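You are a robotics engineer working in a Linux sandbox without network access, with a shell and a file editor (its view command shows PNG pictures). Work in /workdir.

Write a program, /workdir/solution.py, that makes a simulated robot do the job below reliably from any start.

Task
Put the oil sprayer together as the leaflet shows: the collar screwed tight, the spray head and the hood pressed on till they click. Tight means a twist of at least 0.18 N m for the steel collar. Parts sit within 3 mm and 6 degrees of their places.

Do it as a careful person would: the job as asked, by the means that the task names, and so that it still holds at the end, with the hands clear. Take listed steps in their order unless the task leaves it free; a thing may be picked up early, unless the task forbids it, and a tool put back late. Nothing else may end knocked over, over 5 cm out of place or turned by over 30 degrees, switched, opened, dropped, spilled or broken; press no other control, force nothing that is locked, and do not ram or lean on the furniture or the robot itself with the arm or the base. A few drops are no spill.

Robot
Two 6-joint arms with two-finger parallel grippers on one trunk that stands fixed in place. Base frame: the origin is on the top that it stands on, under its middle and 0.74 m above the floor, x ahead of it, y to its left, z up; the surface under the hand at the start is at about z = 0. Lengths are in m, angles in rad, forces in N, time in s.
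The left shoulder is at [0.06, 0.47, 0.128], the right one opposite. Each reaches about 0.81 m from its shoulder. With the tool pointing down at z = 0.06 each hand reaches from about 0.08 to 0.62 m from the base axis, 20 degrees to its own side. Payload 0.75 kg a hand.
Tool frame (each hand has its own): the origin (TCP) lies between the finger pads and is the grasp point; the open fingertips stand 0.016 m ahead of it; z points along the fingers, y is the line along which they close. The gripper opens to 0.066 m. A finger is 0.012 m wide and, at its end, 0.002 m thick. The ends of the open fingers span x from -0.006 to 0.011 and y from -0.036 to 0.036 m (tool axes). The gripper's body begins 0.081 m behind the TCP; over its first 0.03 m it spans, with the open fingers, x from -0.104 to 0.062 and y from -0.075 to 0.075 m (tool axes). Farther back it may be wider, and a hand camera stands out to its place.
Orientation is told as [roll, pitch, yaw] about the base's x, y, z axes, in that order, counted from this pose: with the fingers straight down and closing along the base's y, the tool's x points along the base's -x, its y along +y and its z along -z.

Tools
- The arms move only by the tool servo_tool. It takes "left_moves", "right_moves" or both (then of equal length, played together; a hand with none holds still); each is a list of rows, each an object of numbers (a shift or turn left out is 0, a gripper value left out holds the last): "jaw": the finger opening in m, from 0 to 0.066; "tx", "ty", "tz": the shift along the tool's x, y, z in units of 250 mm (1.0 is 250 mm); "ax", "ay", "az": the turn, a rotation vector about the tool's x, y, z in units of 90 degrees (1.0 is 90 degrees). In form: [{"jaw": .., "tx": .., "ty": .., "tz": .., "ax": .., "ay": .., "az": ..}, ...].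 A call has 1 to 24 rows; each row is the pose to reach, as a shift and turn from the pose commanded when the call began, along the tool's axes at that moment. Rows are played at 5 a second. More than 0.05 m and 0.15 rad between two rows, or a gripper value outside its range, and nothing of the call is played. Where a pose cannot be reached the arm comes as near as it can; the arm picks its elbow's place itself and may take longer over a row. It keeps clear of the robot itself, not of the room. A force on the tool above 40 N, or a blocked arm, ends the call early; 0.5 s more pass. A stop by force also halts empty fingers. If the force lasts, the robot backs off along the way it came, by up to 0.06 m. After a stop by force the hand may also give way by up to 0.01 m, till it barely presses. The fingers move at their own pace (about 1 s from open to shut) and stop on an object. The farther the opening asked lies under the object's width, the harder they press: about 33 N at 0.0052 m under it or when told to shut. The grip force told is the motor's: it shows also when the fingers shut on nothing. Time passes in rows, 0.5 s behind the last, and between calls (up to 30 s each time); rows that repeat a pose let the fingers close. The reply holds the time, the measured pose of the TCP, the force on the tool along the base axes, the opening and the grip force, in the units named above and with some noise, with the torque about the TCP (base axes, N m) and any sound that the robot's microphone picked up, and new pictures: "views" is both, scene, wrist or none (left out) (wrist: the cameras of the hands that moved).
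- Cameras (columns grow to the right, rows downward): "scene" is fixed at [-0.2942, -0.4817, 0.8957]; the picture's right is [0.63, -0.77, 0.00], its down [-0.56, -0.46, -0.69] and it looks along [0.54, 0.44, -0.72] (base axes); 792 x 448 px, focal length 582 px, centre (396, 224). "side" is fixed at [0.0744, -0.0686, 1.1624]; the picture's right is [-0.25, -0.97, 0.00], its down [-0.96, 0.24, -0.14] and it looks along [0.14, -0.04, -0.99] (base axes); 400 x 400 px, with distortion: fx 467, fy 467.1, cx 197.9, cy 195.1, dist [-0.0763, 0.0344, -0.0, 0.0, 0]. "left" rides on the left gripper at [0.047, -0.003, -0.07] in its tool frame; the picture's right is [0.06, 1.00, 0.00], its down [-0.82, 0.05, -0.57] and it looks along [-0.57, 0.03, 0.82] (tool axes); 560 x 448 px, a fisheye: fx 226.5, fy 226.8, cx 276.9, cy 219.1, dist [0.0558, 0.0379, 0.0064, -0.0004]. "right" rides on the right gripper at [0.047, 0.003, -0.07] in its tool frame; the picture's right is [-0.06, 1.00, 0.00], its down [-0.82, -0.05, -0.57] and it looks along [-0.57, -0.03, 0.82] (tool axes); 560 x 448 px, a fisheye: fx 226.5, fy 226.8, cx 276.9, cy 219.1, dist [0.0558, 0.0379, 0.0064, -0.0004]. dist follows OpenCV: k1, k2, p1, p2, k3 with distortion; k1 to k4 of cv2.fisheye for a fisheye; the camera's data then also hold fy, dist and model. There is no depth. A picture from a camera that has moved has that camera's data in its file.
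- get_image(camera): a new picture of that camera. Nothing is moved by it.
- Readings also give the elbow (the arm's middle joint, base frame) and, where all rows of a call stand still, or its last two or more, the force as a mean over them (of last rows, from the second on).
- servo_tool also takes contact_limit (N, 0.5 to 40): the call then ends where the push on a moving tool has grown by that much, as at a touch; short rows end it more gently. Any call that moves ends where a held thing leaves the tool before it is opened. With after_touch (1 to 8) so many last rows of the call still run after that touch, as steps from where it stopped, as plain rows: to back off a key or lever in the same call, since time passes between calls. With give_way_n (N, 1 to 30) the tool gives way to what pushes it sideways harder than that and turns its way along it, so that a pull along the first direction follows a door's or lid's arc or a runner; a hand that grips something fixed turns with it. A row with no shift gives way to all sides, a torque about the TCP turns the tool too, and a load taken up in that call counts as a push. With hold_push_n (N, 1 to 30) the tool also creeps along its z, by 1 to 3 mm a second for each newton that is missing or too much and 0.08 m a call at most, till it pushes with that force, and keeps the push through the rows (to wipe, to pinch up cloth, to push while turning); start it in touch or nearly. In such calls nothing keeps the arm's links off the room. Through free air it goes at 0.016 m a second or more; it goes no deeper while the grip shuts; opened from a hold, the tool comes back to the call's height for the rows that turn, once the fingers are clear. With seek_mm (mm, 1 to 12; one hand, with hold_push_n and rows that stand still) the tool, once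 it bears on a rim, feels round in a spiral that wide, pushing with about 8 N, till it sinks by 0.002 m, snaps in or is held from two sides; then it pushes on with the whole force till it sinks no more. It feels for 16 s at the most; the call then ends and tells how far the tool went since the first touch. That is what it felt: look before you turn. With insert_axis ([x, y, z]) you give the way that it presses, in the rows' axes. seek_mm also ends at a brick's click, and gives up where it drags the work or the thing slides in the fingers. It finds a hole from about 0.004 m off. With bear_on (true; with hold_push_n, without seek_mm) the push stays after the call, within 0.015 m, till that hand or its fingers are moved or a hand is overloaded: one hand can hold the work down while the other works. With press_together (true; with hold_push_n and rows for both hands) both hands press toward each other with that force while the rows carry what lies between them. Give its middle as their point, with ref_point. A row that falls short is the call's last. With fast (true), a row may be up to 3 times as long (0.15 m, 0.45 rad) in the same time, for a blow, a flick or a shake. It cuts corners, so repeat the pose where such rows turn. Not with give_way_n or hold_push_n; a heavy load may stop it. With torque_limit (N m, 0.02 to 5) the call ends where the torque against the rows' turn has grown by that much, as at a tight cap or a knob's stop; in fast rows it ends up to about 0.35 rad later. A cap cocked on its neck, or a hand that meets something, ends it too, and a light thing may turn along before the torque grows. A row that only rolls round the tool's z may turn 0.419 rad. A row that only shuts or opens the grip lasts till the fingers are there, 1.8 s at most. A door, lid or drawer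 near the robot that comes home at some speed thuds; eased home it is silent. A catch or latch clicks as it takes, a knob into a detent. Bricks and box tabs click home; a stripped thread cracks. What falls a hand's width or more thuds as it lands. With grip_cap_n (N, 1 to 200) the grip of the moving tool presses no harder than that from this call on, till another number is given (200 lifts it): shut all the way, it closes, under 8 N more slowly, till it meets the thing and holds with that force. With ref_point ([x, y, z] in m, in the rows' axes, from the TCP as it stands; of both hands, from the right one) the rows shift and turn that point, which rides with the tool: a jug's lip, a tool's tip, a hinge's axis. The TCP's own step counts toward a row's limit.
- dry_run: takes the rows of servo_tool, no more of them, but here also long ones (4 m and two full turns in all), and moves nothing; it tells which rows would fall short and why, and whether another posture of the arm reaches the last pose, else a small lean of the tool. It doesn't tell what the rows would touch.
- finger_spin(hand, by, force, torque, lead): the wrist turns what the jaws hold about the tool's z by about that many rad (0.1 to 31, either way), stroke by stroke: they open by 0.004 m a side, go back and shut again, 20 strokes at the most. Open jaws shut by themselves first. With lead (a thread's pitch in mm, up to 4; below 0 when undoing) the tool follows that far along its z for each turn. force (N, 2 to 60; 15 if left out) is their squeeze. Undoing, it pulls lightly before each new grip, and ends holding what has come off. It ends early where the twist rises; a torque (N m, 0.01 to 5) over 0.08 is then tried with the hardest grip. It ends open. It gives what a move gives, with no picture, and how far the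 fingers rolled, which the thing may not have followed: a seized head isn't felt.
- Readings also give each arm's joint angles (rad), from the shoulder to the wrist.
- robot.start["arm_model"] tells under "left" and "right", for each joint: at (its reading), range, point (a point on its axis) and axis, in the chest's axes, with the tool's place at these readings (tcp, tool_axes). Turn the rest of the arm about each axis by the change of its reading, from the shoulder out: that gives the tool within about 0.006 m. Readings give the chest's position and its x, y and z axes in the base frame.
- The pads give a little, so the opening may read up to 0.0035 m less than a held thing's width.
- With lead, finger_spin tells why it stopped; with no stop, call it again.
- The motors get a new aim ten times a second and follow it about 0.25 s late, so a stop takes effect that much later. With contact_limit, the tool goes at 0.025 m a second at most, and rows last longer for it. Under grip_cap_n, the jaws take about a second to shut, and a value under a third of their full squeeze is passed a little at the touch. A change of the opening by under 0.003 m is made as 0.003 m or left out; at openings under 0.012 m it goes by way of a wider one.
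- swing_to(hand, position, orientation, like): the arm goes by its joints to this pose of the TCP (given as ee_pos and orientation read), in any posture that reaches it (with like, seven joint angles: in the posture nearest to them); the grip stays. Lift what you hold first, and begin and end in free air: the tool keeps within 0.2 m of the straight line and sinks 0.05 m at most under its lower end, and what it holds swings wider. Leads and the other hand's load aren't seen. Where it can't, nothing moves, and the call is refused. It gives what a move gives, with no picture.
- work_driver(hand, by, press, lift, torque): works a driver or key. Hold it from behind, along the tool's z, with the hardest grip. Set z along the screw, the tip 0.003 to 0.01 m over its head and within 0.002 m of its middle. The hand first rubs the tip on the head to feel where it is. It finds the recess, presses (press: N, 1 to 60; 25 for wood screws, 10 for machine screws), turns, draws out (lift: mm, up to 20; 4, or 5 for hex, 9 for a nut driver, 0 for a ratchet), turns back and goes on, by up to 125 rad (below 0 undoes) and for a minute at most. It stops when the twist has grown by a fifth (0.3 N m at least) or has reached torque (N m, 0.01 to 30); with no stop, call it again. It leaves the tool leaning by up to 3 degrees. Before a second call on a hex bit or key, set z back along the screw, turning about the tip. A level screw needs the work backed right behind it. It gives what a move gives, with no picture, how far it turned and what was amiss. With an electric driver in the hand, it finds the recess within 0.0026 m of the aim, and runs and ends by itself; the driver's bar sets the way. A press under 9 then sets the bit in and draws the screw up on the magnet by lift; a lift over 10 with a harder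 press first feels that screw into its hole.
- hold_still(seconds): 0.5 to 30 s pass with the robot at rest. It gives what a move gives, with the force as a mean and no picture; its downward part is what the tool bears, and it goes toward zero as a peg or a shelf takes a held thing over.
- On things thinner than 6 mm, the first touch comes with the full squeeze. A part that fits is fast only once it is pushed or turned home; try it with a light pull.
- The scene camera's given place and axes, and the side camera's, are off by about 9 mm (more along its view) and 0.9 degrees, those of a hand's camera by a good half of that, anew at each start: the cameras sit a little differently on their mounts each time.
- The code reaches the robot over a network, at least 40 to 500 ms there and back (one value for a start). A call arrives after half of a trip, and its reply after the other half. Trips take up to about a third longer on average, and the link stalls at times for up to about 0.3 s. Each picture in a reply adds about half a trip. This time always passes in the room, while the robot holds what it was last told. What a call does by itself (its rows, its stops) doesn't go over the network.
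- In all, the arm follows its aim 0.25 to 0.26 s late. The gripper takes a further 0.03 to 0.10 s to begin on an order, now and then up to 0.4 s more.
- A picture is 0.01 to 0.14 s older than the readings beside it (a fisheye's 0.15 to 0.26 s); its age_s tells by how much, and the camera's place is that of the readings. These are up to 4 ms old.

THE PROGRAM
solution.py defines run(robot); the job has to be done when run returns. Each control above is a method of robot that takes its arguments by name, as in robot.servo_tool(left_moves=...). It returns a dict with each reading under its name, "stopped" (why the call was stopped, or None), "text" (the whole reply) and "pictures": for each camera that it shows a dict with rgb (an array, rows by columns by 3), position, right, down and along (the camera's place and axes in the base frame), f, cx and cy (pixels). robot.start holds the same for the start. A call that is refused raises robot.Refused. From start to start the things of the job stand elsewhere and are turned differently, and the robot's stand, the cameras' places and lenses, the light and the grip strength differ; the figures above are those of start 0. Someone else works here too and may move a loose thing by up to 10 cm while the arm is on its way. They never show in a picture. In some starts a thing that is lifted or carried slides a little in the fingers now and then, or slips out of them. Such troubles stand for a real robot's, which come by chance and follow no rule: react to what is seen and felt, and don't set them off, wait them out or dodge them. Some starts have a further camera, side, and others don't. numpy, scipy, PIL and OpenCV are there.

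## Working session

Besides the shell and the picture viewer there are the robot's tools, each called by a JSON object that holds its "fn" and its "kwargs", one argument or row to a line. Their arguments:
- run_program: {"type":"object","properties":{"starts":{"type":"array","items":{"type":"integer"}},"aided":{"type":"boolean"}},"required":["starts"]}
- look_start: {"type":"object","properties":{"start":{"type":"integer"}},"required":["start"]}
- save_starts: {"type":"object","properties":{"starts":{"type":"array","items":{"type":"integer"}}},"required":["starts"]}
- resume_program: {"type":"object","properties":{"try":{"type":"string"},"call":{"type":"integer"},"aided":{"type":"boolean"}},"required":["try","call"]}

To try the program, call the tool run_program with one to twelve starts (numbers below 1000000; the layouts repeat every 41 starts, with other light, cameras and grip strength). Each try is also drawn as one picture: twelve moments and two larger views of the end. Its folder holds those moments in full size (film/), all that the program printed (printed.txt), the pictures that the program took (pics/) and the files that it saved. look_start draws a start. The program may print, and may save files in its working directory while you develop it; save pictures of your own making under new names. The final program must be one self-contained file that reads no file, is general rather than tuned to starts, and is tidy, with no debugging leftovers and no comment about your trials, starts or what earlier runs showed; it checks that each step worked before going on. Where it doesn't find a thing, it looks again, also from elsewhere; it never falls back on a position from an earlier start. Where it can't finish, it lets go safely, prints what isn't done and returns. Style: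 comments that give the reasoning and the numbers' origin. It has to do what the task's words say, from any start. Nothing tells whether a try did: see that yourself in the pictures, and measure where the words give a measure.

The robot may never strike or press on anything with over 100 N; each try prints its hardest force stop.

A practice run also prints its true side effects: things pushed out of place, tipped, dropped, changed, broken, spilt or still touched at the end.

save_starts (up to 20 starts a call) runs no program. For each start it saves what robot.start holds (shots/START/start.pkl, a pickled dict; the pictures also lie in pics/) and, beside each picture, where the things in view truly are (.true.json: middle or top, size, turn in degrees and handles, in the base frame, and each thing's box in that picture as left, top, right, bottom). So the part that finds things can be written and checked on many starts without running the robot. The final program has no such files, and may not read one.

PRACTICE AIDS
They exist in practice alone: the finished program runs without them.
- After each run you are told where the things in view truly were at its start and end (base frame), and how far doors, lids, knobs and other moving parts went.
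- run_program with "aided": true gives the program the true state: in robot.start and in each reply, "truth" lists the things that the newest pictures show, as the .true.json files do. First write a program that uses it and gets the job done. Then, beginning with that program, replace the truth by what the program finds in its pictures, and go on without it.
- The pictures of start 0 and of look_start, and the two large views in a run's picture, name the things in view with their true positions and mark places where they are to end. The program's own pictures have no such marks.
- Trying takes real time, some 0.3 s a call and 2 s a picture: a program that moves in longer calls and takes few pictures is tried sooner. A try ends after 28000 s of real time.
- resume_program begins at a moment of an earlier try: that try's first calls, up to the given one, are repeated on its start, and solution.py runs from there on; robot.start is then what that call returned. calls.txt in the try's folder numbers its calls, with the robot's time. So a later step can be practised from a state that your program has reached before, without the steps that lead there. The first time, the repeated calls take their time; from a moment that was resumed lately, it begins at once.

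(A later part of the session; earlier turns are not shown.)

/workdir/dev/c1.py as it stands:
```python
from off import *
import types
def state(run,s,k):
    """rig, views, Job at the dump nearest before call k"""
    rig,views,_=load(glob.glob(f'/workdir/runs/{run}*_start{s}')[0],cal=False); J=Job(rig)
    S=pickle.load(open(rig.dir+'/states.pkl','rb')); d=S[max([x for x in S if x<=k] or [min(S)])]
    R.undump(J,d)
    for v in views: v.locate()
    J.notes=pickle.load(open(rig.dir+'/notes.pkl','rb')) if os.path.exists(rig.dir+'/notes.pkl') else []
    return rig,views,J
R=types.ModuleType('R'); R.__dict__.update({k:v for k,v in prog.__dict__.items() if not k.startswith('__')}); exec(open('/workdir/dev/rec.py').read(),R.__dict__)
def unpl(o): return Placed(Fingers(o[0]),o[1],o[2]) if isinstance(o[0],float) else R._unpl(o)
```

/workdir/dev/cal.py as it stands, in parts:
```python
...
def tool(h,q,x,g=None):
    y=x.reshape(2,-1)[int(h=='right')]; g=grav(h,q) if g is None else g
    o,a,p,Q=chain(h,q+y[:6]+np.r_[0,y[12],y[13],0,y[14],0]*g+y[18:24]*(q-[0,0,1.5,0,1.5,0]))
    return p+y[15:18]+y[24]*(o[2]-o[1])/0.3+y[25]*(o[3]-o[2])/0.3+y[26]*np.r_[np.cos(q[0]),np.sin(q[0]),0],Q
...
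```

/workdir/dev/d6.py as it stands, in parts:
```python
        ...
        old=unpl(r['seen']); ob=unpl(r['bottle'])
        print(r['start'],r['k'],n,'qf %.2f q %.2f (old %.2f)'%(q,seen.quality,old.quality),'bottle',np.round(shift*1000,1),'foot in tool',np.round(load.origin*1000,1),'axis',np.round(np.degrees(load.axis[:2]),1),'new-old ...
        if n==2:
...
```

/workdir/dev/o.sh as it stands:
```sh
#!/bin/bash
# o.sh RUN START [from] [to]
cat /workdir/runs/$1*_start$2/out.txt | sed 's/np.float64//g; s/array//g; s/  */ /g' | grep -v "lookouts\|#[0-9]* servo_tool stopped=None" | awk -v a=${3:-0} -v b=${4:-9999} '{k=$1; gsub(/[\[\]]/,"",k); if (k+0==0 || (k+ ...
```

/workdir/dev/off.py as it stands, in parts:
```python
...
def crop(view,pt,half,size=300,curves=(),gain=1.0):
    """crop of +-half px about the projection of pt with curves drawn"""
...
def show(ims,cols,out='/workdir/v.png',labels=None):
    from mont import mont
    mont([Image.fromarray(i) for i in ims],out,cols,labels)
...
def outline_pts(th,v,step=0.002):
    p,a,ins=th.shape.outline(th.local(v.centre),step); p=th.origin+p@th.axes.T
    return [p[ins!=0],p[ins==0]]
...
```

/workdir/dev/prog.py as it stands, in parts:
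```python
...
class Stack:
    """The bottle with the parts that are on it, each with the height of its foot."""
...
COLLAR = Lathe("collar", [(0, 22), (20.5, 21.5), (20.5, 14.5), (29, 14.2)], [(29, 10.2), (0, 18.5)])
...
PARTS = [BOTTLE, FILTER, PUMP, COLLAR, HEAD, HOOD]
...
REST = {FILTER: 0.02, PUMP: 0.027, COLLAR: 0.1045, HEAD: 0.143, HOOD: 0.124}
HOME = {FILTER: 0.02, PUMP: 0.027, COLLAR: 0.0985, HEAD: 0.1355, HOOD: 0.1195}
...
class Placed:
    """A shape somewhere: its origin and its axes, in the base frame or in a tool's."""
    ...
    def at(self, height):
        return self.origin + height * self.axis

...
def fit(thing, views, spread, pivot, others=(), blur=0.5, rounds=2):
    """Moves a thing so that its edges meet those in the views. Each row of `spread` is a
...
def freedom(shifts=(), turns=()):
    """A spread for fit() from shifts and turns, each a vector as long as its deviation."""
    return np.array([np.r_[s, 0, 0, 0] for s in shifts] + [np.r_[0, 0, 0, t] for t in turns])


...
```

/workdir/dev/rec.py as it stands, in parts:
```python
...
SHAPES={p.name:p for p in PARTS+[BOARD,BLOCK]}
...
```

```bash
cd /workdir/dev && cat > e2.py <<'E'
from c1 import *
import gc
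ims=[];lab=[]
for s in range(100,106):
    rig,views,J=state('022',s,9999)
    for n in J.notes:
        if n[1]!='confirm': continue
        k=n[0]; v=[v for v in views if v.k<=k][-1]; part=R.SHAPES[n[2]]; was=unpl(n[4]); foot=np.r_[was.origin[:2],0.012]
        i=PARTS.index(part); seats={p:HOME[p] for p in PARTS[1:i+1]}
        if part is COLLAR: seats[part]=REST[part]
        was=Placed(Stack(seats),foot,np.eye(3))
        def q(part,seats,h):
            below=Placed(Stack({p:x for p,x in seats.items() if p is not part}),was.origin,was.axes)
            t=Placed(part,was.at(h),was.axes)
            f=fit(t,[v],freedom(np.diag([0.002,0.002,0.001])),t.middle,[below])
            return f
        f=q(part,seats,seats[part])
        g=q(PARTS[i+1],seats,REST[PARTS[i+1]]) if i<5 else None
        whole=fit(was,[v],freedom(np.diag([0.002,0.002,0.001])),was.middle)
        print(s,k,part.name[:6].ljust(6),v.arm.name,'lean %.0f'%np.degrees(np.arccos(-v.tool[2,2])),'old %.2f'%n[3][3],'alone %.2f'%f.quality,np.round((f.origin-was.at(seats[part]))*1000,1),'stack %.2f'%whole.quality,'next absent %.2f'%(g.quality if g else 0))
        if s<102: ims.append(crop(v,was.at(0.11),90,300,outline_pts(f,v,0.003))); lab.append(f'{s} {part.name}')
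    del rig,views,J; gc.collect()
show(ims,5,labels=lab)
E
python3 e2.py
```

```text
100 92 filter right lean 86 old 0.15 alone 0.15 [-0.5 -1.1 -0.1] stack 0.13 next absent 0.17
100 121 pump   left lean 86 old 0.23 alone 0.23 [0.4 1.8 1.6] stack 0.15 next absent 0.08
100 223 collar left lean 86 old 0.17 alone 0.17 [-0.9 -0.3  2.3] stack 0.17 next absent 0.07
100 294 spray  right lean 86 old 0.18 alone 0.20 [-1.6  1.2  0.3] stack 0.16 next absent 0.16
100 324 hood   left lean 86 old 0.24 alone 0.26 [-0.2 -2.   1.4] stack 0.25 next absent 0.00
101 87 filter right lean 87 old 0.18 alone 0.18 [-0.5  0.5  1.5] stack 0.17 next absent 0.04
101 116 pump   right lean 86 old 0.19 alone 0.18 [-0.4 -1.2  1.7] stack 0.14 next absent 0.09
101 145 collar left lean 52 old 0.19 alone 0.14 [ 2.9 -3.   0.4] stack 0.10 next absent 0.06
101 215 spray  left lean 86 old 0.22 alone 0.23 [0.5 0.9 1.4] stack 0.17 next absent 0.05
101 246 hood   left lean 69 old 0.19 alone 0.21 [0.  1.6 1.6] stack 0.24 next absent 0.00
102 189 filter right lean 86 old 0.15 alone 0.15 [-0.7  0.1 -0.3] stack 0.15 next absent 0.13
102 217 pump   right lean 86 old 0.21 alone 0.20 [-0.6 -1.2 -1.1] stack 0.15 next absent 0.01
102 244 collar right lean 86 old 0.18 alone 0.19 [1.7 1.1 0.5] stack 0.18 next absent 0.04
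102 319 spray  left lean 69 old 0.16 alone 0.16 [-1.7  1.5  1.5] stack 0.16 next absent 0.09
102 404 hood   right lean 86 old 0.23 alone 0.23 [1.1 0.5 0.7] stack 0.22 next absent 0.00
103 88 filter right lean 87 old 0.10 alone 0.09 [-0.3 -2.3  3.3] stack 0.08 next absent 0.09
103 170 pump   left lean 51 old 0.18 alone 0.21 [-2.1  2.8  0.8] stack 0.15 next absent 0.09
103 198 collar left lean 86 old 0.15 alone 0.13 [-0.6 -1.   2.6] stack 0.13 next absent 0.13
103 276 spray  left lean 86 old 0.23 alone 0.23 [-0.5  0.   2.8] stack 0.17 next absent 0.05
103 352 hood   left lean 69 old 0.16 alone 0.15 [-2.1  2.1  1. ] stack 0.20 next absent 0.00
104 101 filter right lean 69 old 0.15 alone 0.16 [-0.1  0.6  3. ] stack 0.13 next absent 0.06
104 130 pump   left lean 85 old 0.29 alone 0.31 [0.2 2.4 1.3] stack 0.23 next absent 0.06
104 159 collar left lean 86 old 0.16 alone 0.16 [ 1.4 -0.8  1. ] stack 0.16 next absent 0.06
104 251 spray  right lean 85 old 0.30 alone 0.30 [1.2 0.3 2.7] stack 0.18 next absent 0.06
104 280 hood   left lean 86 old 0.20 alone 0.24 [ 1.2  1.6 -0. ] stack 0.22 next absent 0.00
105 91 filter right lean 86 old 0.28 alone 0.28 [-1.6 -1.4  2.4] stack 0.27 next absent 0.21
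105 130 pump   right lean 86 old 0.20 alone 0.21 [ 1.1 -2.   2.2] stack 0.16 next absent 0.04
105 161 collar left lean 52 old 0.16 alone 0.16 [0.8 0.7 2.3] stack 0.16 next absent 0.10
105 312 spray  left lean 69 old 0.16 alone 0.17 [-2.5  0.1  3.1] stack 0.19 next absent 0.13
105 342 hood   left lean 51 old 0.18 alone 0.17 [-0.7 -1.1  1.7] stack 0.14 next absent 0.00
```

```bash
cd /workdir && grep -h -B3 "TROUBLE" runs/023_start1{07,08,09,11,12,16}/out.txt | cut -c1-140
```

```text
[120] lower 0.038 [ 0.1  1.9 39.6] [ 2.1 -2.3 -0.7]
[121] lower 0.028 [ 0.4 -1.6 27.3] [ 5.9 -5.7  0. ]
[124] sight bottle q 0.09 [ 0.4 -0.6  1.2] tilt 0.0
[124] TROUBLE the bottle is not seen with the pump on it
--
[231] lower 0.136 [ -0.2  -0.1 136.1] [ 1.6 -2.7  0.1]
[232] lower 0.114 [  0.2  -0.4 115.5] [ 2.6 -6.2  0.9]
[233] lower 0.104 [  0.7  -2.  114.8] [  4.3 -12.   11. ]
[234] TROUBLE the collar does not go in
--
[391] sight bottle q 0.14 [0.9 1.1 2.5] tilt 0.0
[391] mount hood cost 1.0 right 0.02 [-0.1736  0.     -0.9848]
[396] down hood q 0.05 [-0.8  1.1  0.8] tilt 0.0
[396] TROUBLE the hood is not where it was
--
[100] lower 0.045 [-1.1 -0.9 46.4] [ 2.  -4.  -0.8]
[101] lower 0.035 [ 0.1 -0.9 35.1] [ 0.9 -1.5 -0.5]
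[104] sight bottle q 0.09 [ 0.  -0.   1.6] tilt 0.0
[104] TROUBLE the bottle is not seen with the filter tube on it
--
[230] sight bottle q 0.15 [-0.5 -1.   2.6] tilt 0.0
[230] mount hood cost 1.1 right 0.02 [-0.1736  0.     -0.9848]
[235] down hood q 0.05 [-9.  -0.1  0.5] tilt 0.0
[235] TROUBLE the hood is not where it was
--
[53] down bottle q 0.20 [-0.  -0.1  0.3] tilt 0.0
[56] gripped right p [ 215.4 -157.9  125.9] gap 33.7
[58]    #58 servo_tool stopped=stopped in row 5 (right hand): the held thing left the tool; the commanded pose is now the measured one  {}
[58] TROUBLE the right arm was stopped in row 5 (right hand): the held thing left the tool
--
[256] press 19  [ -0.7  -0.6 125.6] [-1.5 -4.2  7.6]
[257] press 26  [ -0.4  -0.6 114.9] [-0.5 -0.7  6.4]
[260] sight bottle q 0.07 [ 2.9 -3.8 -1.1] tilt 0.0
[260] TROUBLE the bottle is not seen with the hood on it
--
[113] lower 0.104 [ -1.3   0.8 105.5] [1.3 5.2 1.5]
[114] lower 0.045 [ 1.6 -1.6 46.2] [1.9 8.2 2.4]
[115] lower 0.035 [ 0.1  0.2 33.7] [ 2.1 10.2  2.1]
[115] TROUBLE the filter tube has slipped
--
[190] sight bottle q 0.14 [-1.4  1.3  2.8] tilt 0.0
[190] mount collar cost 2.1 right 0.0095 [ 0.  0. -1.]
[196] down collar q 0.02 [1.7 3.  0.2] tilt 0.0
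[196] TROUBLE the collar is not where it was
--
[335]    #335 servo_tool stopped=None  {'heard': 'snap'}
[335] press 19 snap [ -0.6   1.4 130.9] [ 0.9  1.1 -3.5]
[338] sight bottle q 0.03 [ 1. -1.  0.] tilt 0.0
[338] TROUBLE the bottle is not seen with the spray head on it
```

```bash
cd /workdir/dev && cat > e3.py <<'E'
from c1 import *
import gc
ims=[];lab=[]
for s,k in ((116,338),(107,124),(108,104),(112,260)):
    rig,views,J=state('023',s,k)
    n=[n for n in J.notes if n[0]==k][-1]; v=[v for v in views if v.k<=k][-1]; was=unpl(n[4]); seen=unpl(n[3])
    part=list(was.shape.seats)[-1]; t=Placed(part,was.at(was.shape.seats[part]),was.axes); below=Placed(Stack({p:x for p,x in was.shape.seats.items() if p is not part}),was.origin,was.axes)
    f=fit(t,[v],freedom(np.diag([0.003,0.003,0.002])),t.middle,[below])
    g=fit(was,[v],freedom(np.diag([0.003,0.003,0.003])),was.middle)
    print(s,k,seen.quality,'alone',f.quality,(f.origin-t.origin)*1000,'stack3',g.quality,(g.origin-was.origin)*1000)
    ims.append(up(crop(v,was.at(0.11),120,390,outline_pts(was,v,0.003),1.4)) if 0 else crop(v,was.at(0.11),120,390,outline_pts(was,v,0.004),1.4)[::-1,::-1].copy()); lab.append(f'{s} {part.name}')
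    del rig,views,J; gc.collect()
show(ims,4,labels=lab)
E
python3 e3.py
```

```text
116 338 0.03353562 alone 0.16650485 [-2.4322  2.3229  4.6211] stack3 0.032828145 [ 1.2109 -0.9365  0.0521]
107 124 0.08526055 alone 0.14152755 [-2.8751 -3.9799  1.7364] stack3 0.094695695 [-0.5349 -1.3446  1.2707]
108 104 0.089351766 alone 0.17013213 [0.785  0.4926 1.5662] stack3 0.114386804 [-1.4938 -1.6037  3.6139]
112 260 0.06672601 alone 0.06317015 [ 3.7984 -3.1745 -1.263 ] stack3 0.07043419 [ 3.985  -2.9247 -1.034 ]
```

View /workdir/v.png

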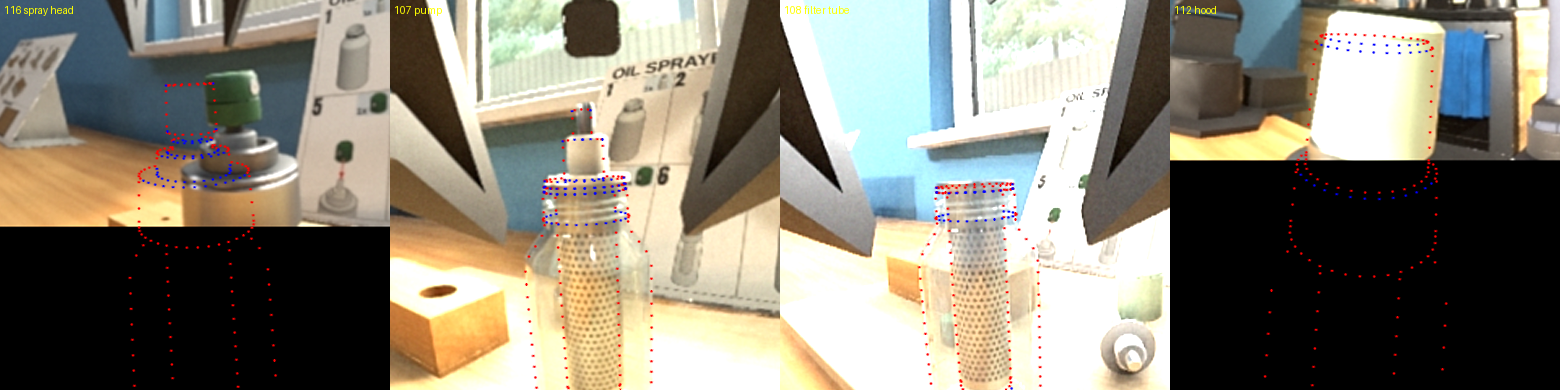

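```bash
cd /workdir && W=170 dev/o.sh 023 116 318 420; grep -h "press" runs/02[23]_start*/out.txt | grep -v "#" | cut -c1-110
```

```text
[320] over bottle q 0.18 [-1.2 1.9 0. ] tilt 0.0
[323] sight bottle q 0.16 [-1. -0.8 2.6] tilt 0.0
[327] sight bottle q 0.15 [-2.8 2.6 3.6] tilt 0.0
[327] watch2 spray head q 0.18 [ 0.8 -0.1 -5.3] tilt 1.2
[332] sight bottle q 0.14 [-2.9 2.7 3.5] tilt 0.0
[332] watch1 spray head q 0.16 [-0.1 -0.1 1.5] tilt 0.4
[332] off 0.2
[333] lower 0.143 [ 0.2 0.2 142.8] [-0.3 9.4 -6.1]
[334] press 12 [ -0.1 -1.4 136.2] [ 2. -11.3 4.3]
[335] press 19 snap [ -0.6 1.4 130.9] [ 0.9 1.1 -3.5]
[338] sight bottle q 0.03 [ 1. -1. 0.] tilt 0.0
[338] TROUBLE the bottle is not seen with the spray head on it
[382] search hood merit 0.467 ('standing', ([ 0.232 , -0.2771, 0.0323]), 0.48)
[382] search bottle merit 0.106 ('standing', ([ 0.1695, -0.0495, 0.0895]), 0.14)
[382] bottle [((0.9), None), ((4.9), ([ 0.1636, -0.0279])), ((4.9), ([0.1618, 0.0118])), ((5.0), ([0.1624, 0.0494])), ((4.7), ([ 0.1918, -0.0582]))]
[382] mount hood cost 0.9 right 0.02 [ 0. 0. -1.]
[385] down hood q 0.37 [0.6 1.4 0.9] tilt 0.0
[387] down hood q 0.32 [ 0.1 -0.4 -0.1] tilt 0.0
[389] gripped right p [ 234.5 -273.7 42.3] gap 37.0
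[392] over bottle q 0.18 [0.3 0.2 0. ] tilt 0.0
[395] sight bottle q 0.15 [1.1 0.4 1.1] tilt 0.0
[400] sight bottle q 0.14 [ 0.2 -0.4 0.9] tilt 0.0
[400] watch2 hood q 0.37 [-0.2 0.8 -0.8] tilt 0.6
[402] sight bottle q 0.10 [ 0.3 -0.6 0.8] tilt 0.0
[402] watch1 hood q 0.27 [ 0.2 -0.3 -0.3] tilt 0.1
[402] off 0.3
[403] lower 0.147 [ 0.3 -0.6 148.2] [1. 1.9 0.8]
[404] lower 0.134 [ -0. -0.3 133.2] [-1.7 -5.5 -4.3]
[405] lower 0.124 [ 0.1 0.5 123.5] [1.8 8.8 3.1]
[406] press 12 snap [ 0.4 -0.3 118.9] [ 0.6 -1.4 -3.7]
[409] sight bottle q 0.21 [ 0.6 -1.1 1.1] tilt 0.0
[412] real time 1835
[291] press 12 snap [ -0.3121  -0.1841 135.6382] [-1.9  6.  -5.6]
[321] press 12 snap [  0.4289  -1.1845 119.2161] [ 4.9 16.5  7.9]
[212] press 12 snap [  0.0756   0.5115 135.0335] [ 6.  12.4  2.2]
[243] press 12 snap [ -0.055    0.1253 120.9483] [ 2.3  3.5 -0.3]
[316] press 12 snap [ -0.2277  -0.7589 136.1017] [ -4.3 -11.   -6.4]
[401] press 12 snap [  1.2861  -0.2976 120.1775] [ 1.4 -1.7 -1.9]
[272] press 12  [ -0.1512   0.6118 139.564 ] [1.6 4.8 2.2]
[273] press 19 snap [  0.1007  -0.3345 136.0847] [ 2.7  4.8 -0.9]
[349] press 12 snap [  0.0564   1.2819 119.0293] [ 2.6  4.5 -1.9]
[248] press 12 snap [  0.2785   0.39   135.4695] [ 2.8 -6.9  2. ]
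[277] press 12 snap [  0.3972   0.5802 120.8667] [1.9 7.5 2.6]
[309] press 12 snap [ -0.3344   0.3205 136.5271] [ 2.4 10.1  4.4]
[339] press 12 snap [ -0.1696  -0.6071 119.7362] [ 4.6 16.2  7.6]
[230] press 12 snap [  0.7   1.  135.7] [-1.5 -3.6 -4.2]
[264] press 12 snap [  0.9   0.1 120.7] [2.4 5.4 2. ]
[386] press 12  [  0.1   0.6 142.6] [3.2 9.7 9.7]
[387] press 19  [  0.4  -1.  136.2] [-3.1 -7.2  3.4]
[388] press 26  [ -0.6   0.1 132.4] [1.5 5.5 4.7]
[466] press 12 snap [  0.4  -0.3 119.2] [ 0.4 -0.2 -1.2]
[293] press 12 snap [ -0.    0.3 134.9] [ 1.7  2.9 -1.6]
[328] press 12 snap [ -0.2  -0.3 119.8] [-1.8 -4.4 -4.4]
[227] press 12 snap [ -0.3   0.2 136.8] [0.6 2.4 2.3]
[303] press 12 snap [ -0.1  -0.4 119.6] [-0.4  0.1 -3.5]
[244] press 12 snap [ -0.5   1.2 136. ] [ 6.4 14.   4.1]
[275] press 12 snap [  0.8  -0.3 121.5] [-0.8 -3.3 -5. ]
[277] press 12 snap [  0.4  -0.1 134.8] [ 5.  12.7  3. ]
[307] press 12 snap [ -0.3   0.4 119.6] [-1.3  1.4 -1.8]
[227] press 12 snap [  0.5  -0.3 137.3] [-3.4  7.8 -4.2]
[255] press 12  [  2.2   0.9 125.8] [ 5.  10.1 13.1]
[256] press 19  [ -0.7  -0.6 125.6] [-1.5 -4.2  7.6]
[257] press 26  [ -0.4  -0.6 114.9] [-0.5 -0.7  6.4]
[207] press 12 snap [  1.3  -0.6 135.6] [  6.7 -12.7   3.4]
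[237] press 12 snap [ -0.5   1.2 120.9] [-0.3 -1.4 -2.6]
[334] press 12  [ -0.1  -1.4 136.2] [  2.  -11.3   4.3]
[335] press 19 snap [ -0.6   1.4 130.9] [ 0.9  1.1 -3.5]
[406] press 12 snap [  0.4  -0.3 118.9] [ 0.6 -1.4 -3.7]
[228] press 12  [ -1.4   1.4 137.4] [-0.8 -3.9 -2.6]
[229] press 19  [ -0.5  -0.5 135. ] [-3.6 -7.1 -3.6]
[230] press 26  [  0.    0.1 135.1] [-1.2  1.1  1.1]
[259] press 12 snap, snap [  0.2   0.2 121.3] [ 2.   2.  -0.4]
```

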